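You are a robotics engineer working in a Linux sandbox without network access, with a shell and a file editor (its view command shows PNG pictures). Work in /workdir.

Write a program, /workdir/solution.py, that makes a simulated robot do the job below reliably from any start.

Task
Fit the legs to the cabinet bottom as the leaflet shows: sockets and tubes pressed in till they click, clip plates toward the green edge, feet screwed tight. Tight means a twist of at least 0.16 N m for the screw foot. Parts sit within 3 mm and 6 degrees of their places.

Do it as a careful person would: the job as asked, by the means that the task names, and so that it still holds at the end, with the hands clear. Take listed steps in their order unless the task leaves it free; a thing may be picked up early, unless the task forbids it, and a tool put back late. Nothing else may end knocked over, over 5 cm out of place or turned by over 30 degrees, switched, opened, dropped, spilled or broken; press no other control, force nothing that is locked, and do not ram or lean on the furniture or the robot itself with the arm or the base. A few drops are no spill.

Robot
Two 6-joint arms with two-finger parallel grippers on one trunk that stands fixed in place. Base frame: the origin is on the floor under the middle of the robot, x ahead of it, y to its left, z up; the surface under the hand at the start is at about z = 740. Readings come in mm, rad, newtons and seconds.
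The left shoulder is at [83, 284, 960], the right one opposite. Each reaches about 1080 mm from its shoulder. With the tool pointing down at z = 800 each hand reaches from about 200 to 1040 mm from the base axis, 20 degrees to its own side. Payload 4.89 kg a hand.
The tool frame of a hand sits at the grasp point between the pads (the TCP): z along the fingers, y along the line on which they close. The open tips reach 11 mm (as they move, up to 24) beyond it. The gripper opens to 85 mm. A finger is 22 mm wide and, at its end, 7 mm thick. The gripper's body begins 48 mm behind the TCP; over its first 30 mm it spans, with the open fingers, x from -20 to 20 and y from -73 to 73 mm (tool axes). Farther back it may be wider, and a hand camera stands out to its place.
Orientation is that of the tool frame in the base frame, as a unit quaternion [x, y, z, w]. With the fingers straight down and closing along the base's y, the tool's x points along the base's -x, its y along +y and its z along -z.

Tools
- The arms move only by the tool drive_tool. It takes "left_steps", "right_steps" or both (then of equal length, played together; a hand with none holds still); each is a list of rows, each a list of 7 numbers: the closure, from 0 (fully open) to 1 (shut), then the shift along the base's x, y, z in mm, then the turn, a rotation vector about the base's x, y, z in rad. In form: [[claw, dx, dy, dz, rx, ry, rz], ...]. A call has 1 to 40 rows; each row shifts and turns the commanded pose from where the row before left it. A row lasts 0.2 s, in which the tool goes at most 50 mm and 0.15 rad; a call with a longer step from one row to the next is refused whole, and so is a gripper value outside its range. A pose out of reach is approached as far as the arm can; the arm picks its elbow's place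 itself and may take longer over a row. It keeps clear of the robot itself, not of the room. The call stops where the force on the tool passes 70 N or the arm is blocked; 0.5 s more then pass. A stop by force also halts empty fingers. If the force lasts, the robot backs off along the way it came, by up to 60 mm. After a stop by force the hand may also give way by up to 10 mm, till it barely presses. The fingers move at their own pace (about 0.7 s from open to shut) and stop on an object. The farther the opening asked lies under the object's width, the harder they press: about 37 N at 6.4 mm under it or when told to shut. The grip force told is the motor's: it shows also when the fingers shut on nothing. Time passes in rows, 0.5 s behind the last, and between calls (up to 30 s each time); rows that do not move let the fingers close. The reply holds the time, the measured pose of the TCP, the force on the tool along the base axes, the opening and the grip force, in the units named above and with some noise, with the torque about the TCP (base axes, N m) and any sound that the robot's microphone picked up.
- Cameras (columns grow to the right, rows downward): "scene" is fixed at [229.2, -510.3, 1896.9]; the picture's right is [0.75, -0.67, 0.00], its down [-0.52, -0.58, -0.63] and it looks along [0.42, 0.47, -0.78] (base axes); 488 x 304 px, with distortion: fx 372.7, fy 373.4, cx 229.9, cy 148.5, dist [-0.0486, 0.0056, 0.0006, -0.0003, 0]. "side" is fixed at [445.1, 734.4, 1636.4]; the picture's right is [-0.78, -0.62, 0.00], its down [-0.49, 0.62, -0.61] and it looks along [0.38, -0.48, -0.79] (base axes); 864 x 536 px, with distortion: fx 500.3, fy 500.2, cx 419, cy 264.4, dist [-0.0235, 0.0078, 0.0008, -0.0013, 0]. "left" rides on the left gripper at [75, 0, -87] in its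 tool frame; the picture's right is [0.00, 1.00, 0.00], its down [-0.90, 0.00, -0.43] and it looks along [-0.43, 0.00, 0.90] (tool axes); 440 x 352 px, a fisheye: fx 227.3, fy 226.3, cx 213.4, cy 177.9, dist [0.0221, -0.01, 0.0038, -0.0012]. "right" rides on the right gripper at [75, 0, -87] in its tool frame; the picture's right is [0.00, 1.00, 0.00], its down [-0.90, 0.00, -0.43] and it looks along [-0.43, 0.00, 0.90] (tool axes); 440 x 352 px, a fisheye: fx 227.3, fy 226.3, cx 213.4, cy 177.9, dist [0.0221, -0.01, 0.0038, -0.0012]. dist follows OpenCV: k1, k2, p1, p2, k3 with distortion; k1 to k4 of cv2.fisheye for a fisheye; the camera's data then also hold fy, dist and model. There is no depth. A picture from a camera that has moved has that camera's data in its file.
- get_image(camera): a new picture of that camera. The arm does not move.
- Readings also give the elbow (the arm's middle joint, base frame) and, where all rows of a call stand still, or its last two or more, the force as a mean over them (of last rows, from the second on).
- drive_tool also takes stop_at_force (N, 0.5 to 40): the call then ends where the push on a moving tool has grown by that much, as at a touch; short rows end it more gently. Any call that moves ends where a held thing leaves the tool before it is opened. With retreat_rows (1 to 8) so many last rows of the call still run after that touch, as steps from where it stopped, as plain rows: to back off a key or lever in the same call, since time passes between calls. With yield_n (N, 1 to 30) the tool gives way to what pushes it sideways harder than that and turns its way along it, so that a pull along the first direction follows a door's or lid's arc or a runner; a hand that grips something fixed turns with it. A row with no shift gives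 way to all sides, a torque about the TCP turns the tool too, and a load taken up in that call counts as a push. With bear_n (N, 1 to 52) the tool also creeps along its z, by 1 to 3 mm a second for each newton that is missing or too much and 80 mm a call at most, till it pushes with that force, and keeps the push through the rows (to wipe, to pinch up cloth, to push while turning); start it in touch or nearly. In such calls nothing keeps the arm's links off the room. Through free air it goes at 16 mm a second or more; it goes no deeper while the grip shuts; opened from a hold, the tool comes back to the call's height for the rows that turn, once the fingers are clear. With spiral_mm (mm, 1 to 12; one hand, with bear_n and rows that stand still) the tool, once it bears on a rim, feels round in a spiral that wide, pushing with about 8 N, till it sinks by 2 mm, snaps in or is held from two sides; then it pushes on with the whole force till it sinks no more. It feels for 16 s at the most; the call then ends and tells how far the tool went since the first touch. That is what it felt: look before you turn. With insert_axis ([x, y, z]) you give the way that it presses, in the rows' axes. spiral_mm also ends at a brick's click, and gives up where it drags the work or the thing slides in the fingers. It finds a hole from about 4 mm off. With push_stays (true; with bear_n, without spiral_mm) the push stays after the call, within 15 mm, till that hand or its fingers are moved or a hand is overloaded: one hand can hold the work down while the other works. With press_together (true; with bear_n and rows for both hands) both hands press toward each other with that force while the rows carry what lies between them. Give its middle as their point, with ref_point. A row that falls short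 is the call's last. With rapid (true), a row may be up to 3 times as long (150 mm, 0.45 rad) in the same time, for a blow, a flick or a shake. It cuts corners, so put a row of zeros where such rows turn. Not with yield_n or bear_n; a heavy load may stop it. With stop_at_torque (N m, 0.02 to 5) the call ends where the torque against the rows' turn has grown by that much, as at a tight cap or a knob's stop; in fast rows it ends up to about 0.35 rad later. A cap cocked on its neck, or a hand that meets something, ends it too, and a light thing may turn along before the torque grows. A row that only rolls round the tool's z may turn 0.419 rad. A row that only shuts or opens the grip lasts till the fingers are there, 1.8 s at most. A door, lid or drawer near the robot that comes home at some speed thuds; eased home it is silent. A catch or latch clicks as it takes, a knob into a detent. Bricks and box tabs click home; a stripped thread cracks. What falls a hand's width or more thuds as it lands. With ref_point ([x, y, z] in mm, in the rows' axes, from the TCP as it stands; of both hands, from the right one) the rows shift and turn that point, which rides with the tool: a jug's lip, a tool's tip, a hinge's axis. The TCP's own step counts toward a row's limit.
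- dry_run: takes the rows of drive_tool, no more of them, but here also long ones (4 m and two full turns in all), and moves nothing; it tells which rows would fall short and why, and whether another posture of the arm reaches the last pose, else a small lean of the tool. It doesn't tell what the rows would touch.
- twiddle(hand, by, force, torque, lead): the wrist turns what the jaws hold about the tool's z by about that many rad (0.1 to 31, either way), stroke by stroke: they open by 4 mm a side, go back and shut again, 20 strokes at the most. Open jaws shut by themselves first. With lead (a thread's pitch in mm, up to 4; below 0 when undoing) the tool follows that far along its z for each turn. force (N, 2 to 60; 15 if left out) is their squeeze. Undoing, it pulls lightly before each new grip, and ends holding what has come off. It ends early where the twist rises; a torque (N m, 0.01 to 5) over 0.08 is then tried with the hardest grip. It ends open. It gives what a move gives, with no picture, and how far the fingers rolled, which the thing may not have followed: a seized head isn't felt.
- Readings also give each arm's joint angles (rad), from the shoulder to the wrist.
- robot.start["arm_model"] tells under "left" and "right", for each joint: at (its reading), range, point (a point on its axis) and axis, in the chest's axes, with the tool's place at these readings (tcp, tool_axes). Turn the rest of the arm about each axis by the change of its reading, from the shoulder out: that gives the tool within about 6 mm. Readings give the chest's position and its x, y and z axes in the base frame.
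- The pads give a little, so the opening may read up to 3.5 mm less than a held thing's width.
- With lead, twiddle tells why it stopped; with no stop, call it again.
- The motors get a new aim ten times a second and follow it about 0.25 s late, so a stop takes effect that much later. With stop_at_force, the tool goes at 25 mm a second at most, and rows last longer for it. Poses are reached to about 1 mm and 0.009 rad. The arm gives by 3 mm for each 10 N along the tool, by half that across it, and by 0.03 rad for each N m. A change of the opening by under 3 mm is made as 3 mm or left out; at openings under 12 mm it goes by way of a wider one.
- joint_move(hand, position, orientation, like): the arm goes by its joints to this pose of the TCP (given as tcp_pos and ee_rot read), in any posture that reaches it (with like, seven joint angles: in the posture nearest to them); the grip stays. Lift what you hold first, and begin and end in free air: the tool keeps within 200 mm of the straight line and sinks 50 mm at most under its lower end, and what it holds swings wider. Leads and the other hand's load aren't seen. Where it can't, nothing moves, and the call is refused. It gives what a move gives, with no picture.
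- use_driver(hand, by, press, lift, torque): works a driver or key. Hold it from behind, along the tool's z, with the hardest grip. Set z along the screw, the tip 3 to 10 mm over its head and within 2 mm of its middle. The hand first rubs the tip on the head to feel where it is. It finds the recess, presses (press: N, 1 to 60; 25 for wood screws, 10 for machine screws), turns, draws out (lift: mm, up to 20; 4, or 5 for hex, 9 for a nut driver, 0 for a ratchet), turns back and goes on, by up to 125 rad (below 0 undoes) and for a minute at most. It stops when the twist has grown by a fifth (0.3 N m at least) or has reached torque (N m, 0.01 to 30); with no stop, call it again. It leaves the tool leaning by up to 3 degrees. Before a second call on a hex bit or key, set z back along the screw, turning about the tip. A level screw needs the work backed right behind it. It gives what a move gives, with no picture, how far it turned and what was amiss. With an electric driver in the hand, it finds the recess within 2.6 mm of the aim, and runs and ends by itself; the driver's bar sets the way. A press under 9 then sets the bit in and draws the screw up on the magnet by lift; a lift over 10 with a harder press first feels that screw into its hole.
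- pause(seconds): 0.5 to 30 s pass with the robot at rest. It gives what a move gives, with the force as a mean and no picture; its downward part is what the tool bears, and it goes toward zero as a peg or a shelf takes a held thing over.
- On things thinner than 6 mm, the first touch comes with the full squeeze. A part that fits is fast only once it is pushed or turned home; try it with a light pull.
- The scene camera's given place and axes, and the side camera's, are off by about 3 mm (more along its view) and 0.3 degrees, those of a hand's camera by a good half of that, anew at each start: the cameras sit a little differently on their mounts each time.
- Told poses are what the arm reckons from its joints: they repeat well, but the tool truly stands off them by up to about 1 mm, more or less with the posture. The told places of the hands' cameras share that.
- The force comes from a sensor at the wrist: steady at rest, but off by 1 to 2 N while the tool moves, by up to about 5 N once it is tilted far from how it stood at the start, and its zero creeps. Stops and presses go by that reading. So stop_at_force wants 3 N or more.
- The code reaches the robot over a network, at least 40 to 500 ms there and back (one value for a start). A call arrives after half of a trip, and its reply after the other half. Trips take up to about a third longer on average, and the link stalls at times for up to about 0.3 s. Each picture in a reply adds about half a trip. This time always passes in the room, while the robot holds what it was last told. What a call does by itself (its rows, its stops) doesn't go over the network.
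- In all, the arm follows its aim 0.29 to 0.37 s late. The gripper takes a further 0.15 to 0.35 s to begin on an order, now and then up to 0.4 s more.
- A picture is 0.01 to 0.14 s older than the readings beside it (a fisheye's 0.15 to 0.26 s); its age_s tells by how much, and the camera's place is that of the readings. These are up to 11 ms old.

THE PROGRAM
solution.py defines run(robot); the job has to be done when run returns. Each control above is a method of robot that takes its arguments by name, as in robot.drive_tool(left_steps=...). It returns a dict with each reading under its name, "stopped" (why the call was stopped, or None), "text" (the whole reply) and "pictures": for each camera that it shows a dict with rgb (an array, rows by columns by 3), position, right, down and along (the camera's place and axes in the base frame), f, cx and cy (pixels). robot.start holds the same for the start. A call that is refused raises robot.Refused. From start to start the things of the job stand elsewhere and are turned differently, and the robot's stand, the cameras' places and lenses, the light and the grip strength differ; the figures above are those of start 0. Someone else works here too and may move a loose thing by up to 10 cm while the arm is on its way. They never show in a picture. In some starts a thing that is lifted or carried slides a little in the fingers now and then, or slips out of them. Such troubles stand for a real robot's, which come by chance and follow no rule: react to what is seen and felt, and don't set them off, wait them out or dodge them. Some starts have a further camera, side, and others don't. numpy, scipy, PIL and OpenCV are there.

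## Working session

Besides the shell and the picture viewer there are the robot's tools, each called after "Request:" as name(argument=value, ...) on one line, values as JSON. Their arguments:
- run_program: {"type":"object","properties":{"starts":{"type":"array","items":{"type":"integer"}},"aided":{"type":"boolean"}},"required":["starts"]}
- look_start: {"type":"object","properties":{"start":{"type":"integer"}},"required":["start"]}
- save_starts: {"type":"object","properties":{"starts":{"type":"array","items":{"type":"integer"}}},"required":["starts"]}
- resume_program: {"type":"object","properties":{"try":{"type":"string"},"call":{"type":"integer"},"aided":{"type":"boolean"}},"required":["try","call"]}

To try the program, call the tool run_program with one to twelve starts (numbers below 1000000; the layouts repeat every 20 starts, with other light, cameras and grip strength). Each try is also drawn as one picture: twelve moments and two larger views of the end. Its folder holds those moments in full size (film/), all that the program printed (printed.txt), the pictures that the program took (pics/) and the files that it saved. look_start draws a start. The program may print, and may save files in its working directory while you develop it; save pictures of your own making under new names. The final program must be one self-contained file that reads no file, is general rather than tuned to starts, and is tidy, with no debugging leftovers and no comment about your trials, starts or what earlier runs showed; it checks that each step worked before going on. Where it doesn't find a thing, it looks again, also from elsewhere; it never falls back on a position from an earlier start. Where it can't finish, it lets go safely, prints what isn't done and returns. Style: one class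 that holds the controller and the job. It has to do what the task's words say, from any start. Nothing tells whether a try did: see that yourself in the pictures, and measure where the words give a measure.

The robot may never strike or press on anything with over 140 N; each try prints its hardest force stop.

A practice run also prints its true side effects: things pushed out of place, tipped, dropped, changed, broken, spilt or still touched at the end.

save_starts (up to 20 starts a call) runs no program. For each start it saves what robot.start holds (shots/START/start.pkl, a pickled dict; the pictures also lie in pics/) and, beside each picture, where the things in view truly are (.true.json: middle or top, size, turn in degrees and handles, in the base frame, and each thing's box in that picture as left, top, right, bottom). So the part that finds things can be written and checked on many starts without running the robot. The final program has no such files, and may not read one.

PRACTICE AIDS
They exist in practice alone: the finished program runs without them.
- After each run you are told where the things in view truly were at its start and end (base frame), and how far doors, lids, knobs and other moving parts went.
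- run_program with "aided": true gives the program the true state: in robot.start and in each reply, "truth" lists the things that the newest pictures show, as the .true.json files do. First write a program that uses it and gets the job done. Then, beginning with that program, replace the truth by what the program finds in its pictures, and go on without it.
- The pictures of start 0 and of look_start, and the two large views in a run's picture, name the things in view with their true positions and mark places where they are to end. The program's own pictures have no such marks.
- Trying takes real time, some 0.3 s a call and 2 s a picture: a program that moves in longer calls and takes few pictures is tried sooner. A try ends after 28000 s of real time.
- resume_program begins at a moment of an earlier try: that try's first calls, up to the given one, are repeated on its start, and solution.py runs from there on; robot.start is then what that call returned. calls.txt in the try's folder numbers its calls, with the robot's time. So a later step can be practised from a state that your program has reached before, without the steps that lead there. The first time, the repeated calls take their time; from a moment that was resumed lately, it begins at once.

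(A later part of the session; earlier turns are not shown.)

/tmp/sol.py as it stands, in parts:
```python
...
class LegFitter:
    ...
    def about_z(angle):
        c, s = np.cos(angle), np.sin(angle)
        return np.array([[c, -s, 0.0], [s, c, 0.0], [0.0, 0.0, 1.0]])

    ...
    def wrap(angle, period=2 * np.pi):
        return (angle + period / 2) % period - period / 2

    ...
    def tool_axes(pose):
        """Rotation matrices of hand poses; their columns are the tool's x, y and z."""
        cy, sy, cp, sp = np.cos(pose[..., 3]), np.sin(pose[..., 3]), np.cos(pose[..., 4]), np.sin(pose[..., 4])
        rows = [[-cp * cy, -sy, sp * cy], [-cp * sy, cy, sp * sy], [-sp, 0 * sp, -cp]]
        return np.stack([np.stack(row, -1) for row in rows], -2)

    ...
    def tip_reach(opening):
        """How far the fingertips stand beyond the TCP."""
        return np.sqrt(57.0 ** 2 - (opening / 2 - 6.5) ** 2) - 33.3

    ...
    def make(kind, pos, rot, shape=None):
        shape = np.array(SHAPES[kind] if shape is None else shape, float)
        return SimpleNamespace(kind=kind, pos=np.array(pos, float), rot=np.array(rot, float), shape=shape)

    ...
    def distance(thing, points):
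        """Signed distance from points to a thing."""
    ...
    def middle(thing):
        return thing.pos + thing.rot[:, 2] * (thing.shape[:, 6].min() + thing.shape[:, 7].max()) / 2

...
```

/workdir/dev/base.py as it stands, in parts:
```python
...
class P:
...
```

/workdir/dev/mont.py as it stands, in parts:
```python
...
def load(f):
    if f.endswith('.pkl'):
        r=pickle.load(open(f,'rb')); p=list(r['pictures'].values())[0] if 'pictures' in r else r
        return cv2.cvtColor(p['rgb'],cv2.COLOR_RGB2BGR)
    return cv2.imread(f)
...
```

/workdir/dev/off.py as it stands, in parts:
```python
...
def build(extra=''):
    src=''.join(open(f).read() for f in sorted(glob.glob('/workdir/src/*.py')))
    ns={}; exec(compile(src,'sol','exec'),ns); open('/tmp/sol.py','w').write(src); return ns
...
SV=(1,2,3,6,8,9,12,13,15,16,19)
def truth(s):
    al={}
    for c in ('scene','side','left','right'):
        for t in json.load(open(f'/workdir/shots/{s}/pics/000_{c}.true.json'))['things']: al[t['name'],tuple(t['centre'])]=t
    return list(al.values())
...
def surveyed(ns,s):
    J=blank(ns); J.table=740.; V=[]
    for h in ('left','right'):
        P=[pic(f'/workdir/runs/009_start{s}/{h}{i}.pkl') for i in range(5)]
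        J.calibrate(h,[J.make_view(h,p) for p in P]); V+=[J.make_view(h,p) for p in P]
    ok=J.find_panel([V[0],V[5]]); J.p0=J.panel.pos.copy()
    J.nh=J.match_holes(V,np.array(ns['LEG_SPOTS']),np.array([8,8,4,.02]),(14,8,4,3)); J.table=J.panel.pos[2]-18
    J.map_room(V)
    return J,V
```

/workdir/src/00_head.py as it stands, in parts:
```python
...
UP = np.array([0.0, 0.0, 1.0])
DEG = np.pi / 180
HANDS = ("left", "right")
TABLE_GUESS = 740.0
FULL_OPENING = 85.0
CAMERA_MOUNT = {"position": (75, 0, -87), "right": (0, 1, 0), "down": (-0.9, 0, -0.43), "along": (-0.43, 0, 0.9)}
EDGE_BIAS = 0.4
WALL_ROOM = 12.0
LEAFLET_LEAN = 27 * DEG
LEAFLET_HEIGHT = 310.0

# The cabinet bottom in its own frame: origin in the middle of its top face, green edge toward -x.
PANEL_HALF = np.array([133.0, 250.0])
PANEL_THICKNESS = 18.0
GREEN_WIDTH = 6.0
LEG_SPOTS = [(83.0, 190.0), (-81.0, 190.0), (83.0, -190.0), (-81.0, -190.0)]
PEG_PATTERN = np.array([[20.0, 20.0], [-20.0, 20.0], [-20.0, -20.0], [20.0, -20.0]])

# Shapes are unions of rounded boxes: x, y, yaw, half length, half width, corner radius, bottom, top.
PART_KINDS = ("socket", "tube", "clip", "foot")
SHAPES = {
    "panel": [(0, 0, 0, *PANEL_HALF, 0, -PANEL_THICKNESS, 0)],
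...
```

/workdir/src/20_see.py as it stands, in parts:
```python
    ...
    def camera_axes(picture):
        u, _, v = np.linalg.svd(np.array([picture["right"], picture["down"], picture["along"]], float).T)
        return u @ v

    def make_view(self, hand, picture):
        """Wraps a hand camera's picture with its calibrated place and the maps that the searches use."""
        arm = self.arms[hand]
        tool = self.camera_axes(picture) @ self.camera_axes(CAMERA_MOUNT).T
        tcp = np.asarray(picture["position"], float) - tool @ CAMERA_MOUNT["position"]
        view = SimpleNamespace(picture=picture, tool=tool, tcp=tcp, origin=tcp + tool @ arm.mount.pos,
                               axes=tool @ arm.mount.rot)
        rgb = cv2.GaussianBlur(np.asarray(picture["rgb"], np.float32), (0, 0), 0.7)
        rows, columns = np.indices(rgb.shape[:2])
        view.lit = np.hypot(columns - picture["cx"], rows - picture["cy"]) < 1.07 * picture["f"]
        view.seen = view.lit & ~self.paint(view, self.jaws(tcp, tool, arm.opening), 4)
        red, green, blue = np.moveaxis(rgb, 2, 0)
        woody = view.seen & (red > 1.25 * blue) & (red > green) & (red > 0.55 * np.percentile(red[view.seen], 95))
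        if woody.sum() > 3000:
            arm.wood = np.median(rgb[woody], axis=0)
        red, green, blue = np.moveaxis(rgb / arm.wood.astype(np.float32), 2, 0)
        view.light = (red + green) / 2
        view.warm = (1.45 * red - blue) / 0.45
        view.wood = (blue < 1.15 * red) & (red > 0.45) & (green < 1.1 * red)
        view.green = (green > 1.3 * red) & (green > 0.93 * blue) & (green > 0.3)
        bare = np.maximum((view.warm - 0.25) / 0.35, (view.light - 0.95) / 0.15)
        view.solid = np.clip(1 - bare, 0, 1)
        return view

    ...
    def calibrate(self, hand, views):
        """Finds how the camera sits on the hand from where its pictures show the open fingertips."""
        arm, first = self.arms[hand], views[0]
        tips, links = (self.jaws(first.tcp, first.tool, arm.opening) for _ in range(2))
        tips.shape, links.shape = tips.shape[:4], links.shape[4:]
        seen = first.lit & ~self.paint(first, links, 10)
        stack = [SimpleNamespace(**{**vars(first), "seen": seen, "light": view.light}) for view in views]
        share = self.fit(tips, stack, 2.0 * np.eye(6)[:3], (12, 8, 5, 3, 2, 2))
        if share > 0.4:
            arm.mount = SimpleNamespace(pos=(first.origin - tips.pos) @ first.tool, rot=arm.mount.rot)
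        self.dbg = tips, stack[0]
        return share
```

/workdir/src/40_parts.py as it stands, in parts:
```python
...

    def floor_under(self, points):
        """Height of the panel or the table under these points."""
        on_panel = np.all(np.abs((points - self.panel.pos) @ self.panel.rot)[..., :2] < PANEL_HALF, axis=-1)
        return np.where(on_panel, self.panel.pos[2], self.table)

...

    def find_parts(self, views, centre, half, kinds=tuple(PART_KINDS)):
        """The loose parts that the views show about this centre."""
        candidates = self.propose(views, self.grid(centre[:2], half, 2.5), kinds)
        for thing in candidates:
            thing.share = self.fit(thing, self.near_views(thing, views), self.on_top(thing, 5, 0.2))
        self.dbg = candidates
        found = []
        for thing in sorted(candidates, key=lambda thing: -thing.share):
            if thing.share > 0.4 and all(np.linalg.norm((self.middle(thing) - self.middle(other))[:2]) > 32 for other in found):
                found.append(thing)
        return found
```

View /tmp/m.png

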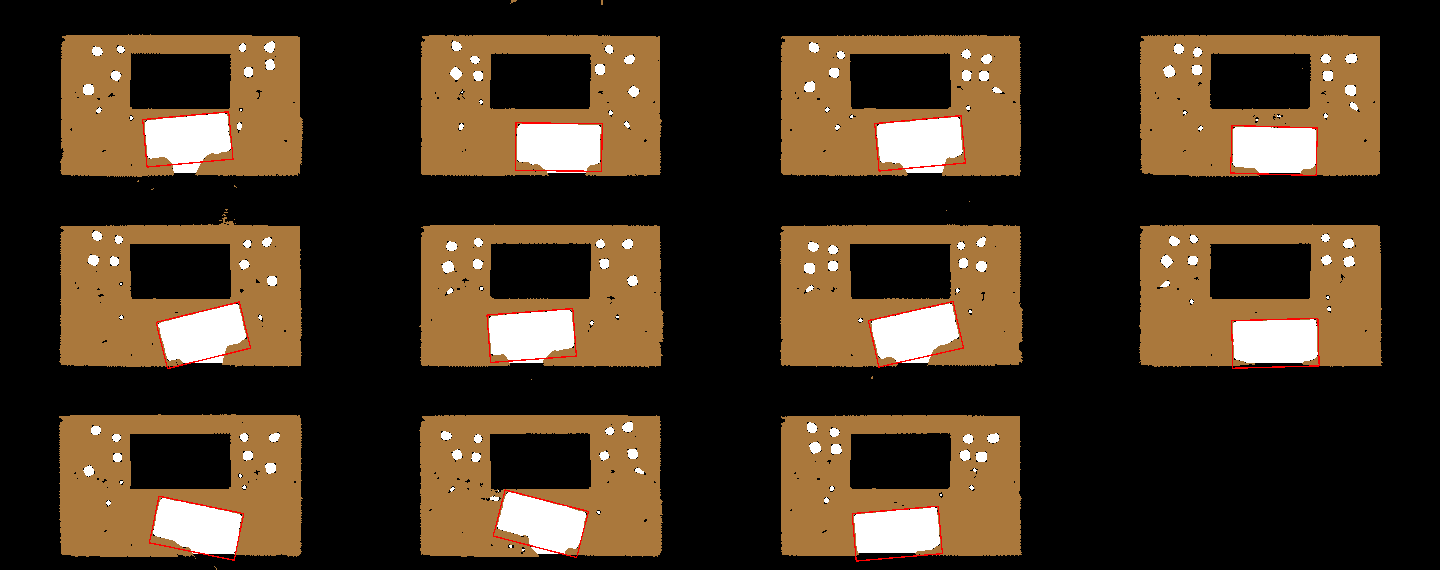

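```bash
cd /workdir; cat > src/05_init.py <<'E'
    def __init__(self, robot):
        self.robot = robot
        self.reply = robot.start
        self.table = TABLE_GUESS
        self.table_span = self.panel = None
        self.walls, self.stands, self.loose = [], [], []
        self.legs = [SimpleNamespace(name=name, spot=np.array(spot), fitted=[]) for name, spot in LEG_SPOTS.items()]
        self.arms = {hand: self.read_arm(hand) for hand in HANDS}
        for hand in HANDS:
            self.take_aim(hand)

    def read_arm(self, hand):
        """An arm's state, with its link lengths taken from the robot's own model."""
        start = self.robot.start
        model, chest = start["arm_model"][hand], np.array(start["chest axes"], float)
        points = np.array([*model["point"], model["tcp"]]) @ chest + start["chest position"]
        axes = np.array(model["axis"]) @ chest
        wrist = points[6] + axes[6] * ((points[5] - points[6]) @ axes[6])
        normal = axes[1] * np.sign(np.cross(points[4] - points[0], axes[1])[2])
        upper, fore = (np.linalg.norm(np.cross(points[b] - points[a], normal)) for a, b in ((1, 3), (3, 4)))
        return SimpleNamespace(
            base=points[0], upper=upper, fore=fore, offset=(wrist - points[0]) @ normal,
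            link=abs((wrist - points[4]) @ axes[5]), length=np.linalg.norm(points[7] - wrist),
            roll_limit=model["range"][6][1], opening=start[hand + "_width"], claw=0.0, held=None, parked=False,
            mount=np.array(CAMERA_MOUNT["position"], float), wood=np.array([200.0, 170.0, 130.0]),
            bias=np.zeros(3), pictures=0, pose=np.zeros(5), aim=None, landings=0)

E
cat > src/50_plan.py <<'E'
    # ------------------------------------------------------------------ planning

    def seated(self, kind, leg, height=None):
        """A part as it sits on a leg, or at another height over the panel on that leg's axis."""
        local = [*leg.spot, PARTS[kind]["seat"] if height is None else height]
        return self.make(kind, self.panel.pos + self.panel.rot @ local, self.panel.rot)

    def hand_spheres(self, opening):
        """Spheres (x, y, z, radius) that cover the hand, in its tool frame."""
        gap, tip, outer = opening / 2, self.tip_reach(opening), 54 + 0.22 * opening
        quarter = [(7.5, gap + 3.5, tip - 3.5, 3.5), (2.5, gap + 3.5, tip - 3.5, 3.5), (5.5, gap + 5.5, tip - 13, 5.5),
                   (5.5, gap + 5.5, tip - 23, 5.5), (5.5, gap + 6, tip - 33, 6), (7, gap + 8, tip - 45, 9),
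                   (12, gap / 2 + 10, -55, 8), (5, (gap + outer) / 2, -52, 11), (5, outer - 10, -56, 11),
                   (5, outer - 14, -80, 13), (8, 9, -60, 12), (6, 24, -70, 15)]
        spheres = [(x * a, y * b, z, radius) for x, y, z, radius in quarter for a in (-1, 1) for b in (-1, 1)]
        return np.array(spheres + [(0, 0, -110, 42), (0, 0, -150, 42), (0, 0, -195, 44), (82, 0, -100, 24),
                                   (54, 0, -104, 20), (-42, -9, -101, 22), (-42, 9, -101, 22)])

    def posture(self, hand, poses):
        """The reach that is left at these poses (below 0 where they can't be taken) and spheres along the arm."""
        arm, tool = self.arms[hand], self.tool_axes(poses)
        wrist = poses[:, :3] - arm.length * tool[:, :, 2] - arm.base
        radius = np.maximum(np.hypot(wrist[:, 0], wrist[:, 1]), 200)
        azimuth = np.arctan2(wrist[:, 1], wrist[:, 0]) - np.arcsin(arm.offset / radius)
        normal = np.stack([-np.sin(azimuth), np.cos(azimuth), 0 * azimuth], 1)
        link = np.cross(tool[:, :, 2], normal)
        bend = np.maximum(np.linalg.norm(link, axis=1), 1e-6)
        link /= bend[:, None]
        joint = wrist - arm.link * link - arm.offset * normal
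        span = np.linalg.norm(joint, axis=1)
        roll = np.arctan2(-(link * tool[:, :, 1]).sum(1), -(link * tool[:, :, 0]).sum(1))
        roll = poses[:, 3] - azimuth + self.wrap(roll - poses[:, 3] + azimuth)
        slack = np.minimum(arm.upper + arm.fore - span, span - 220)
        slack = np.where((np.abs(roll) < arm.roll_limit - 0.12) & (bend > 0.45), slack, -1.0)
        along = (arm.upper ** 2 - arm.fore ** 2 + span ** 2) / (2 * span)
        rise = np.sqrt(np.maximum(arm.upper ** 2 - along ** 2, 0))
        elbow = (along[:, None] * joint + rise[:, None] * np.cross(joint, normal)) / span[:, None]
        centres = [wrist, wrist - arm.link * link, joint + 0.45 * arm.offset * normal, joint - 0.1 * arm.offset * normal]
        centres += [joint + (elbow - joint) * share for share in (0.2, 0.4, 0.6, 0.8, 1.0)]
        return slack, np.stack(centres, 1) + arm.base, np.array([54, 50, 44, 45, 42, 42, 44, 50, 62])

    def clearance(self, hand, poses, opening, grip=None, loose=None):
        """The least gap from arm, hand and gripped part to the cell at each pose, and the reach that is left."""
        poses = np.reshape(poses, (-1, 5))
        slack, centres, radii = self.posture(hand, poses)
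        spheres = self.hand_spheres(opening)
        if grip is not None:
            points = np.vstack([self.corners(box, 8) for box in grip.shape[:2]])
            points = np.vstack([points, points * [1, 1, 0.5]]) @ grip.rot.T + grip.pos
            spheres = np.vstack([spheres, np.column_stack([points, np.ones(len(points))])])
        centres = np.hstack([centres, poses[:, None, :3] + spheres[:, :3] @ self.tool_axes(poses).swapaxes(1, 2)])
        radii = np.broadcast_to(np.r_[radii, spheres[:, 3]], centres.shape[:2])
        floor = self.table if self.panel is None else self.floor_under(centres, 8)
        gaps = centres[..., 2] - floor - radii + FLOOR_BONUS
        for thing in self.walls + self.stands:
            gaps = np.minimum(gaps, self.distance(thing, centres) - radii)
        fitted = [self.seated(kind, leg) for leg in self.legs for kind in leg.fitted]
        for thing in fitted + (self.loose if loose is None else loose):
            near = np.linalg.norm(centres - self.middle(thing), axis=2) - radii < 100
            gaps[near] = np.minimum(gaps[near], self.distance(thing, centres[near]) - radii[near])
        return gaps.min(1), slack

    @staticmethod
    def strain(gap, slack):
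        """What it costs to come this close to things and to the end of the arm's reach."""
        cost = np.maximum(14 - gap, 0) ** 2 / 40 + np.maximum(28 - slack, 0) ** 2 / 100
        return np.where((gap > LEAST_GAP) & (slack > LEAST_SLACK), cost, np.inf)

    @staticmethod
    def line(start, end, step, turn=0.125):
        """Poses from the start (left out) to the end, in steps of at most this length and turn."""
        change = end - start
        count = int(np.ceil(max(np.linalg.norm(change[:3]) / step, np.hypot(*change[3:]) / turn, 1e-6)))
        return start + change * np.arange(1, count + 1)[:, None] / count

    def shifted(self, pose, shift=(0, 0, 0), back=0.0):
        """A pose moved by a shift, and back along its own fingers."""
        moved = np.array(pose, float)
        moved[..., :3] += np.asarray(shift) - back * self.tool_axes(moved)[..., 2]
        return moved

    def route(self, hand, goal):
        """Corner poses of the lowest clear way to a goal: up, across and down."""
        arm = self.arms[hand]
        start, gap = arm.pose, self.clearance(hand, [arm.pose, goal], arm.opening, arm.held)[0]
        home = np.r_[arm.base[0] + 560, arm.base[1] * 0.2 if hand == "right" else arm.base[1]]
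        for room in (TRAVEL_GAP, LEAST_GAP):
            for pull in (0, 0.15, 0.5):
                for rise in (0, 15, 30, 50, 75, 100, 130, 170, 220):
                    height = max(start[2], goal[2]) + rise
                    ends = [np.r_[pose[:2], height, pose[3:]] for pose in (start, goal)]
                    inner = [np.r_[pose[:2] + pull * (home - pose[:2]), pose[2:]] for pose in ends]
                    for corners in ([ends[0], *inner, ends[1], goal], [*inner, goal])[:2 if pull else 1]:
                        stretches = [self.line(a, b, 12) for a, b in zip([start] + corners, corners)]
                        needs = [min(room, gap[0] - 1)] + [room] * (len(corners) - 2) + [min(room, gap[1] - 1)]
                        gaps, slack = self.clearance(hand, np.vstack(stretches), arm.opening, arm.held)
                        if slack[1:].min() > LEAST_SLACK / 2 and np.all(gaps > np.repeat(needs, [len(s) for s in stretches])):
                            return corners
        return None

    def grasps(self, part):
        """Hand poses that take a part: the jaws close across its axis, the fingertips stay off what is under them."""
        spec, axis = PARTS[part.kind], part.rot[:, 2]
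        if axis[2] ** 2 < 0.5:
            yaws = np.arctan2(axis[1], axis[0]) + np.pi * np.arange(-2, 3)
        else:
            step = {"socket": np.pi / 2, "clip": np.pi}.get(part.kind, 10 * DEG)
            yaws = np.arctan2(part.rot[1, 0], part.rot[0, 0]) + step * np.arange(-2 * np.pi // step, 2 * np.pi // step + 1)
        anchor = part.pos + part.rot @ spec["anchor"]
        floor = max(self.floor_under(anchor), part.pos[2] + spec["ledge"] if axis[2] > 0.9 else 0) + TIP_GAP
        poses = np.array([[*anchor, yaw, pitch] for yaw in yaws[np.abs(yaws) < 3.6] for pitch in GRASP_PITCHES])
        bite = np.minimum(spec["bite"], (anchor[2] - floor - 11 * np.abs(np.sin(poses[:, 4]))) / np.cos(poses[:, 4]))
        poses[:, :3] += (bite - self.tip_reach(spec["width"]))[:, None] * self.tool_axes(poses)[:, :, 2]
        return poses[bite > -2]

    def in_hand(self, part, tcp, tool):
        return self.make(part.kind, (part.pos - tcp) @ tool, tool.T @ part.rot)

    def in_room(self, grip, tcp, tool):
        return self.make(grip.kind, tcp + tool @ grip.pos, tool @ grip.rot)

    def holds_at(self, grip, target):
        """Hand poses that stand the gripped part upright at a target, in each turn that is as good as the target's."""
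        pitch = np.arctan2(-grip.rot[0, 2], -grip.rot[2, 2])
        level = self.tool_axes(np.array([0, 0, 0, 0, pitch])) @ grip.rot
        step = {"socket": np.pi / 2, "clip": 2 * np.pi}.get(grip.kind, 10 * DEG)
        yaw = np.arctan2(target.rot[1, 0], target.rot[0, 0]) - np.arctan2(level[1, 0], level[0, 0])
        yaws = self.wrap(yaw, step) + step * np.arange(-20, 21)
        poses = np.array([[*target.pos, yaw, pitch] for yaw in yaws[np.abs(yaws) < 3.6]])
        poses[:, :3] -= self.tool_axes(poses) @ grip.pos
        return poses

    def best_hold(self, hand, grip, target, rise, loose=None):
        """The cost and the hand pose of the best way to lower the gripped part by that much onto a target."""
        poses, width = self.holds_at(grip, target), PARTS[grip.kind]["width"]
        if abs(poses[0, 4]) > MOST_PITCH:
            return np.inf, poses[0]
        samples = [self.shifted(poses, share * rise * UP) for share in (0, 0.25, 0.5, 0.75, 1)]
        gap, slack = self.clearance(hand, samples, width, None, loose)
        cost = self.strain(gap.reshape(5, -1).min(0), slack.reshape(5, -1).min(0))
        gap, slack = self.clearance(hand, [poses, self.shifted(poses, back=LEAVE)], width + RELEASE, None, loose)
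        cost += 0.3 * self.strain(gap.reshape(2, -1).min(0), slack.reshape(2, -1).min(0))
        arm = self.arms[hand]
        heading = np.arctan2(*(target.pos - arm.base)[1::-1]) / 2
        cost += (poses[:, 3] - heading) ** 2 + (poses[0, 4] / 0.35) ** 2
        return cost.min(), poses[cost.argmin()]

    def best_grasp(self, hand, part, target, rise):
        """The cheapest way to take a part so that it can be lowered onto a target: cost, hand pose and opening."""
        poses, width = self.grasps(part), PARTS[part.kind]["width"]
        others = [thing for thing in self.loose if thing is not part]
        ways = []
        for spare, penalty in ((26, 0.0), (13, 1.0)):
            opening = min(width + spare, FULL_OPENING)
            samples = [self.shifted(poses, back=back) for back in np.linspace(0, APPROACH, 5)]
            gap, slack = self.clearance(hand, samples, opening, None, others)
            own = self.clearance(hand, samples, opening, None, [part])[0]
            gap = np.where(own > 1.5, gap, -1).reshape(5, -1).min(0)
            lifted = self.clearance(hand, self.shifted(poses, LIFT * UP), width, None, others)
            cost = self.strain(np.minimum(gap, lifted[0]), np.minimum(slack.reshape(5, -1).min(0), lifted[1]))
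            cost += penalty + 0.4 * poses[:, 3] ** 2 + (poses[:, 4] / 0.5) ** 2 + (poses[:, 4] < 0)
            ways += [(c, pose, opening) for c, pose in zip(cost, poses) if np.isfinite(c)]
        best, holds = (np.inf, None, None), {}
        for cost, pose, opening in sorted(ways, key=lambda way: way[0]):
            if cost >= best[0]:
                break
            grip = self.in_hand(part, pose[:3], self.tool_axes(pose))
            key = tuple(np.round(np.r_[grip.rot[:, 2], grip.rot[:, 0] * (part.kind == "clip")], 2))
            if key not in holds:
                holds[key] = self.best_hold(hand, grip, target, rise, others)[0]
            best = min(best, (cost + holds[key], pose, opening), key=lambda way: way[0])
        return best

E
python3 - <<'E'
s=open('/workdir/src/00_head.py').read()
s=s.replace('LEG_SPOTS = [(83.0, 190.0), (-81.0, 190.0), (83.0, -190.0), (-81.0, -190.0)]','LEG_SPOTS = {"rear left": (83.0, 190.0), "front left": (-81.0, 190.0),\n             "rear right": (83.0, -190.0), "front right": (-81.0, -190.0)}')
s=s.replace('PART_KINDS = ("socket", "tube", "clip", "foot")\n','''# In the leaflet's order. The pads close on the anchor, where the part has that width, and go past it by the bite, but
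# not under the ledge. Over the panel's top, the part first meets its leg at the entry and ends at the seat.
PARTS = {
    "socket": {"anchor": (0, 0, 29), "width": 41.5, "bite": 18, "ledge": 15, "entry": 0, "seat": -10},
    "tube": {"anchor": (0, 0, 100), "width": 33.5, "bite": 17, "ledge": 0, "entry": 30, "seat": 6},
    "clip": {"anchor": (-28, 0, 9), "width": 44, "bite": 18, "ledge": 0, "entry": 130, "seat": 30},
    "foot": {"anchor": (0, 0, 33), "width": 56, "bite": 13, "ledge": 0, "entry": 130, "seat": 110},
}
''')
s=s.replace('EDGE_BIAS = 0.4\n','''EDGE_BIAS = 0.4
LEAST_GAP = 2.5
TRAVEL_GAP = 14.0
FLOOR_BONUS = 10.0
TIP_GAP = 2.0
LEAST_SLACK = 6.0
APPROACH = 70.0
LEAVE = 50.0
LIFT = 25.0
RELEASE = 18.0
HOVER = 18.0
GRASP_PITCHES = np.array([-65, -55, -45, -35, -25, -15, -8, 0, 5, 10, 15, 20, 25, 30, 35, 40, 45, 50, 55, 60, 65]) * DEG
MOST_PITCH = 68 * DEG
''')
open('/workdir/src/00_head.py','w').write(s)
s=open('/workdir/src/40_parts.py').read()
s=s.replace('tuple(PART_KINDS)','tuple(PARTS)')
s=s.replace('''    def floor_under(self, points):
        """Height of the panel or the table under these points."""
        on_panel = np.all(np.abs((points - self.panel.pos) @ self.panel.rot)[..., :2] < PANEL_HALF, axis=-1)''','''    def floor_under(self, points, margin=0.0):
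        """Height of the panel or the table under these points."""
        on_panel = np.all(np.abs((points - self.panel.pos) @ self.panel.rot)[..., :2] < PANEL_HALF + margin, axis=-1)''')
open('/workdir/src/40_parts.py','w').write(s)
s=open('/workdir/src/20_see.py').read()
s=s.replace("origin=tcp + tool @ arm.mount.pos,\n                               axes=tool @ arm.mount.rot)","origin=tcp + tool @ arm.mount,\n                               axes=self.camera_axes(picture))")
s=s.replace("arm.mount = SimpleNamespace(pos=(first.origin - tips.pos) @ first.tool, rot=arm.mount.rot)","arm.mount = (first.origin - tips.pos) @ first.tool")
open('/workdir/src/20_see.py','w').write(s)
s=open('/workdir/dev/off.py').read()
s+='''
def blank(ns,s=0):
    L=ns['LegFitter']
    if not hasattr(L,'take_aim'): L.take_aim=lambda s,h:None
    return L(SimpleNamespace(start=pickle.load(open(f'/workdir/shots/{s}/start.pkl','rb'))))
def world(ns,s):
    J=blank(ns,s); J.panel=J.make('panel',[794,175,758],np.eye(3)); J.table_span=np.array([[570,-421],[1269,775.]])
    J.walls=[J.make("wall",[920,y,740],np.eye(3),[(0,0,0,500,200,0,-300,1000)]) for y in (-421-ns['WALL_ROOM']-200,775+ns['WALL_ROOM']+200)]
    import os
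    if s in SV:
        if not os.path.exists(f'/tmp/st{s}.pkl'): pickle.dump(surveyed(ns,s)[0].stands,open(f'/tmp/st{s}.pkl','wb'))
        J.stands=pickle.load(open(f'/tmp/st{s}.pkl','rb'))
    for t in truth(s):
        for k in ns['PARTS']:
            if k in t['name']:
                R=J.about_z(np.radians(t['yaw']+90)); J.loose.append(J.make(k,np.r_[t['centre'][:2],740]+(R@[6,0,0] if k=='clip' else 0),R))
    return J
'''
s=s.replace("np.array(ns['LEG_SPOTS'])","np.array(list(ns['LEG_SPOTS'].values()))")
open('/workdir/dev/off.py','w').write(s)
E
cat > /tmp/p.py <<'E'
import sys; sys.path.insert(0,'dev')
from off import *
ns=build(); P=ns['PARTS']
J=blank(ns); print({k:v for k,v in vars(J.arms['left']).items() if k in('base','upper','fore','offset','link','length')}, J.arms['right'].offset)
for s in range(20):
    J=world(ns,s); o=[]; t0=time.time()
    for k in P:
        for leg in J.legs:
            if k=='clip' and 'rear' in leg.name: continue
            h=leg.name.split()[1]; tg=J.seated(k,leg); rise=P[k]['entry']-P[k]['seat']+ns['HOVER']
            c=[(J.best_grasp(h,p,tg,rise),p) for p in J.loose if p.kind==k and (p.pos[1]>175)==(h=='left')]
            (cost,pose,op),p=min(c,key=lambda c:c[0][0])
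            J.loose=[q for q in J.loose if q is not p]
            if pose is None: o.append(f'{k[0].upper()}XXX{p.pos[:2].round()}')
            else:
                hc,hp=J.best_hold(h,J.in_hand(p,pose[:3],J.tool_axes(pose)),tg,rise)
                o.append(f'{k[0].upper()}{cost:.0f}:{np.degrees(pose[3]):.0f}/{np.degrees(pose[4]):.0f}>{np.degrees(hp[3]):.0f}'+('n' if op<P[k]['width']+20 else ''))
            leg.fitted.append(k)
    print(s,' '.join(o),'%.1fs'%(time.time()-t0))
E
python3 /tmp/p.py
```

```text
{'base': array([ 59.9, 420.2, 960. ]), 'upper': np.float64(424.95389840805103), 'fore': np.float64(391.9346211216809), 'offset': np.float64(-133.9826015164789), 'link': np.float64(100.05756676271007), 'length': np.float64(242.02117835021573)} 133.9775553914845
0 S0:-1/0>0 S0:7/5>0 S0:-9/5>0 S4:-101/25>0 T0:2/0>0 T0:1/10>0 T0:-4/10>10 T3:-53/25>20 C1:2/15>0 C1:11/15>0 F0:1/0>0 F0:-4/0>0 F1:0/10>10 F1:-68/10>20 10.1s
1 S0:0/0>0 S0:5/0>0 S0:-24/5>0 S4:-86/30>0 T0:2/0>0 T2:-33/20>-0 T2:7/25>10 T2:-61/20>20 C1:-25/15>0 CXXX[ 882. -154.] F0:1/0>0 F0:3/0>0 F1:-5/10>10 F1:-26/10>20 10.9s
2 S0:0/0>0 S0:-37/0>0 S0:0/5>0 S2:-40/15>0 T0:-2/5>0 T1:0/20>-0 T0:4/10>10 T4:-29/30>20 C1:-12/15>0 CXXX[ 864. -198.] F0:-1/0>-0 F0:-4/0>-0 F1:-3/10>10 F1:-34/10>20 11.7s
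3 S0:-4/0>0 S0:-4/0>0 S0:-10/5>0 S4:-93/30>0 T0:3/0>-0 T0:21/5>0 T1:-45/15>10 T4:3/30>20 C2:2/15>0n CXXX[983. -56.] F0:2/0>0 F0:-5/0>0 F1:1/10>10 F1:-60/10>20 11.2s
4 S0:1/0>0 S0:-30/0>0 S0:-22/5>0 S4:-96/15>0 T0:4/0>0 T0:13/5>0 T2:11/20>10 T5:0/35>20 C2:9/15>0 CXXX[ 910. -196.] F0:-1/0>-0 F0:-2/0>0 F1:-2/10>10 F2:-71/15>20 10.3s
5 S0:-1/0>0 S0:-5/0>0 S0:-3/5>0 S6:-108/35>0 T0:-3/5>0 T1:-5/20>-0 T1:-54/15>10 T1:4/20>20 C1:-28/15>0 C2:3/15>0 F0:0/0>0 F0:-5/0>-0 F1:-15/10>10 F1:-58/10>20 9.8s
6 S0:5/0>0 S0:-1/10>0 S0:5/5>0 S2:-69/20>0 T0:2/5>0 T0:-5/10>0 T2:-46/15>10 T5:11/30>20 C1:1/15>0 C1:18/15>0 F0:-2/0>-0 F0:4/0>0 F1:-8/10>10 F0:-31/5>20 11.2s
7 S0:-1/0>0 S0:10/0>0 S0:12/5>0 S9:-98/30>0n T0:1/0>0 T0:-5/5>-0 T5:13/35>10 T5:-68/35>20 C1:-16/15>0 CXXX[ 801. -220.] F0:-3/0>0 F0:4/0>0 F1:-44/10>10 F1:-38/10>20 10.2s
8 S0:4/0>0 S0:25/0>0 S0:-5/5>0 S3:-109/15>0 T0:3/0>0 T2:5/20>0 T0:-3/10>10 T4:8/30>20 C1:-39/15>0 CXXX[ 932. -211.] F0:-4/0>0 F0:-4/0>0 F1:0/10>10 F1:-35/10>20 11.0s
9 S0:4/0>0 S0:17/0>0 S0:-12/5>0 S3:-68/25>0 T1:3/20>0 T2:3/25>-0 T0:-5/10>10 T4:-80/30>20 C1:-35/15>0 CXXX[ 858. -188.] F0:-2/0>0 F0:-2/0>0 F1:4/10>10 F1:-48/15>20 11.5s
10 S0:5/0>0 S0:-4/0>0 S0:-5/5>0 S4:-105/20>0 T0:-4/5>0 T0:10/5>0 T0:-4/10>10 T4:-81/30>20 C1:-1/15>0 CXXX[ 938. -194.] F0:3/0>0 F0:4/0>0 F1:1/10>10 F1:-54/15>20 9.3s
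11 S0:5/0>0 S0:17/0>0 S0:-4/5>0 S2:-86/15>0 T0:1/0>0 T0:-4/0>0 T0:4/10>10 T5:-48/35>20 C1:-42/15>0 CXXX[ 911. -186.] F0:-4/0>0 F0:4/0>0 F1:3/10>10 F1:-36/15>20 9.7s
12 S0:-8/0>0 S0:9/0>0 S0:-3/5>0 S4:-94/25>0 T0:-3/0>0 T1:3/15>0 T4:-75/30>10 T9:27/45>20 C1:-24/15>0 CXXX[ 895. -140.] F0:1/0>0 F0:-5/0>0 F1:-2/10>10 F1:-63/10>20 11.1s
13 S0:12/0>0 S0:17/0>0 S0:-7/5>0 S3:-43/25>0 T0:-1/0>0 T0:1/10>-0 T1:-20/10>10 T5:-49/30>20 C1:-43/15>0 C1:20/15>0 F0:3/0>0 F0:4/0>0 F1:-6/10>10 F1:-47/10>20 11.1s
14 S0:-11/5>0 S0:-30/0>0 S0:12/5>0 S4:-43/30>0 T0:2/0>0 T0:4/0>-0 T3:18/25>10 T4:-61/30>20 C1:-25/15>0 CXXX[ 930. -132.] F0:1/0>0 F0:3/0>-0 F1:2/10>10 F1:-43/15>20 10.0s
15 S0:7/0>0 S0:6/0>0 S0:-3/5>0 S4:-63/30>0 T0:0/0>0 T0:-2/0>0 T0:4/10>10 T3:-16/25>20 C1:-22/15>0 CXXX[ 905. -183.] F0:1/0>0 F0:-3/0>0 F1:-4/10>10 F1:-36/10>20 11.2s
16 S0:25/0>0 S0:7/5>0 S0:-9/5>0 S1:-65/15>0 T0:41/5>-0 T2:4/25>0 T0:3/10>10 T4:-70/30>20 C1:-17/15>0 CXXX[ 912. -176.] F0:-15/0>0 F0:4/0>-0 F1:-5/10>10 F2:-62/20>20 11.5s
17 S0:-4/0>0 S0:-16/0>0 S0:-2/5>0 S3:-68/20>0 T0:6/5>0 T0:4/10>-0 T3:14/25>10 T4:-72/30>20 C1:-55/15>0 C4:22/15>0 F0:2/0>0 F0:3/0>-0 F1:-2/10>10 F1:-39/15>20 10.7s
18 S0:4/0>0 S0:-21/0>0 S0:-29/5>0 S4:-74/30>0 T0:-3/0>0 T0:5/5>-0 T1:-24/15>10 T3:-68/25>20 C1:-54/15>0 C1:1/15>0 F0:-1/0>-0 F0:2/0>0 F1:3/10>10 F1:-43/10>20 10.1s
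19 S0:10/0>0 S0:1/0>0 S0:7/5>0 S2:-73/15>0 T0:-5/0>-0 T0:-4/5>-0 T1:-33/10>10 T2:-25/20>20 C1:-23/15>0 C1:-8/15>0 F0:1/0>0 F0:-2/0>0 F1:1/10>10 F1:-44/15>20 10.8s
```

```bash
cd /workdir; sed -i 's/np.array(\[54, 50, 44, 45, 42, 42, 44, 50, 62\])/np.array([54, 50, 42, 41, 40, 40, 42, 48, 60])/' src/50_plan.py; sed -i 's/^WALL_ROOM = 12.0/WALL_ROOM = 18.0/' src/00_head.py; cat > /tmp/q.py <<'E'
import sys; sys.path.insert(0,'dev')
from off import *
ns=build(); P=ns['PARTS']
for s in range(20):
    J=world(ns,s); J.loose=[p for p in J.loose if p.kind in('clip','foot')]
    for leg in J.legs: leg.fitted=['socket','tube']
    p=[p for p in J.loose if p.kind=='clip' and p.pos[1]<175][0]; leg=J.legs[3]; tg=J.seated('clip',leg)
    c=J.best_grasp('right',p,tg,118)
    G=J.grasps(p); G=G[(np.abs(G[:,3])<1.5)&(G[:,4]>-.5)&(G[:,4]<.9)]
    o=[]; oth=[q for q in J.loose if q is not p]
    W=J.walls
    for g in G[[0,1,3,5,6,7,8,9,10,11,12,13][:len(G)]]:
        sm=[J.shifted(g,back=b) for b in (0,35,70)]+[J.shifted(g,[0,0,25])]
        J.walls=W; a,sl=J.clearance('right',sm,57,None,oth); J.walls=[]; b,_=J.clearance('right',sm,57,None,oth)
        o.append('%d:%s'%(round(np.degrees(g[4])),'R' if sl.min()<6 else 'O' if b.min()<2.5 else 'W%d'%a.min() if a.min()<2.5 else 'ok'))
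    J.walls=W
    print(s,p.pos[:2].round(),round(np.degrees(G[0,3])),'%.1f'%c[0],' '.join(o))
print([ (round(np.degrees(g[4])),round(float(J.best_hold('right',J.in_hand(p,g[:3],J.tool_axes(g)),tg,118,oth)[0]),1)) for g in G])
E
python3 /tmp/q.py
```

```text
Traceback (most recent call last):
  File "/tmp/q.py", line 12, in <module>
    for g in G[[0,1,3,5,6,7,8,9,10,11,12,13][:len(G)]]:
             ~^^^^^^^^^^^^^^^^^^^^^^^^^^^^^^^^^^^^^^^^
IndexError: index 13 is out of bounds for axis 0 with size 13
```

```bash
cd /workdir; sed -i 's/for g in G\[\[0,1,3,5,6,7,8,9,10,11,12,13\]\[:len(G)\]\]:/for g in G:/' /tmp/q.py; python3 /tmp/q.py
```

```text
0 [ 870. -143.] 11 1.0 -25:R -15:R -8:ok 0:ok 5:ok 10:ok 15:ok 20:ok 25:ok 30:ok 35:ok 40:ok 45:O
1 [ 882. -154.] 37 inf -25:R -15:R -8:ok 0:ok 5:ok 10:W0 15:W-4 20:W-8 25:W-13 30:W-22 35:W-35 40:W-47 45:W-59
2 [ 864. -198.] 53 inf -25:R -15:ok -8:W0 0:W-11 5:W-17 10:W-22 15:W-37 20:W-56 25:W-75 30:W-92 35:W-108 40:W-124 45:W-138
3 [983. -56.] 40 inf -25:R -15:R -8:R 0:R 5:R 10:R 15:O 20:O 25:O 30:O 35:O 40:O 45:O
4 [ 910. -196.] 53 inf -25:R -15:R -8:W2 0:W-11 5:W-21 10:W-28 15:W-35 20:W-55 25:W-73 30:W-91 35:W-108 40:W-123 45:W-138
5 [ 832. -198.] 3 1.0 -25:R -15:W-1 -8:W0 0:ok 5:ok 10:ok 15:ok 20:ok 25:ok 30:ok 35:ok 40:O 45:O
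6 [ 828. -120.] 18 1.1 -25:R -15:ok -8:ok 0:ok 5:ok 10:ok 15:ok 20:ok 25:ok 30:ok 35:O 40:O 45:O
7 [ 801. -220.] 29 inf -25:ok -15:W-1 -8:W-2 0:W-2 5:W-8 10:W-14 15:W-25 20:W-37 25:W-48 30:W-58 35:W-68 40:W-78 45:W-87
8 [ 932. -211.] 30 inf -25:R -15:R -8:R 0:W-14 5:W-20 10:W-25 15:W-28 20:W-33 25:W-43 30:W-54 35:W-65 40:W-75 45:W-85
9 [ 858. -188.] 30 inf -25:R -15:ok -8:ok 0:W-2 5:W-5 10:W-6 15:W-7 20:W-11 25:W-23 30:W-34 35:O 40:O 45:O
10 [ 938. -194.] 7 inf -25:R -15:R -8:R 0:W-1 5:W-3 10:W-4 15:W-4 20:W-4 25:W-5 30:W-5 35:W-5 40:W-5 45:W-6
11 [ 911. -186.] 36 inf -25:R -15:R -8:ok 0:W-4 5:W-11 10:W-16 15:W-20 20:W-25 25:W-34 30:W-47 35:W-60 40:W-72 45:W-83
12 [ 895. -140.] 57 inf -25:R -15:R -8:ok 0:ok 5:W2 10:W-5 15:W-13 20:W-19 25:W-30 30:W-49 35:W-67 40:W-84 45:W-100
13 [ 853. -135.] 20 1.1 -25:R -15:ok -8:ok 0:ok 5:ok 10:ok 15:ok 20:ok 25:ok 30:ok 35:ok 40:ok 45:ok
14 [ 930. -132.] 28 2.8 -25:R -15:R -8:R 0:ok 5:ok 10:ok 15:ok 20:ok 25:W0 30:W-4 35:W-8 40:W-12 45:W-17
15 [ 905. -183.] 43 inf -25:R -15:R -8:ok 0:W-4 5:W-11 10:W-17 15:W-23 20:W-29 25:W-45 30:W-60 35:W-75 40:W-88 45:W-101
16 [ 912. -176.] 26 inf -25:R -15:R -8:ok 0:W1 5:W-3 10:W-6 15:W-9 20:W-12 25:W-16 30:W-19 35:W-23 40:W-32 45:W-41
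17 [ 893. -139.] 22 1.2 -25:R -15:R -8:ok 0:ok 5:ok 10:ok 15:ok 20:ok 25:ok 30:ok 35:W1 40:W-1 45:W-4
18 [ 865. -145.] 1 1.0 -25:R -15:ok -8:ok 0:ok 5:ok 10:ok 15:ok 20:ok 25:ok 30:ok 35:O 40:O 45:O
19 [ 816. -180.] -8 1.0 -25:W0 -15:W1 -8:ok 0:ok 5:ok 10:ok 15:ok 20:ok 25:ok 30:ok 35:O 40:O 45:O
[(-25, inf), (-15, inf), (-8, inf), (0, inf), (5, inf), (10, 3.0), (15, 0.7), (20, 1.1), (25, 1.7), (30, 2.3), (35, 3.1), (40, 4.1), (45, 5.1)]
```

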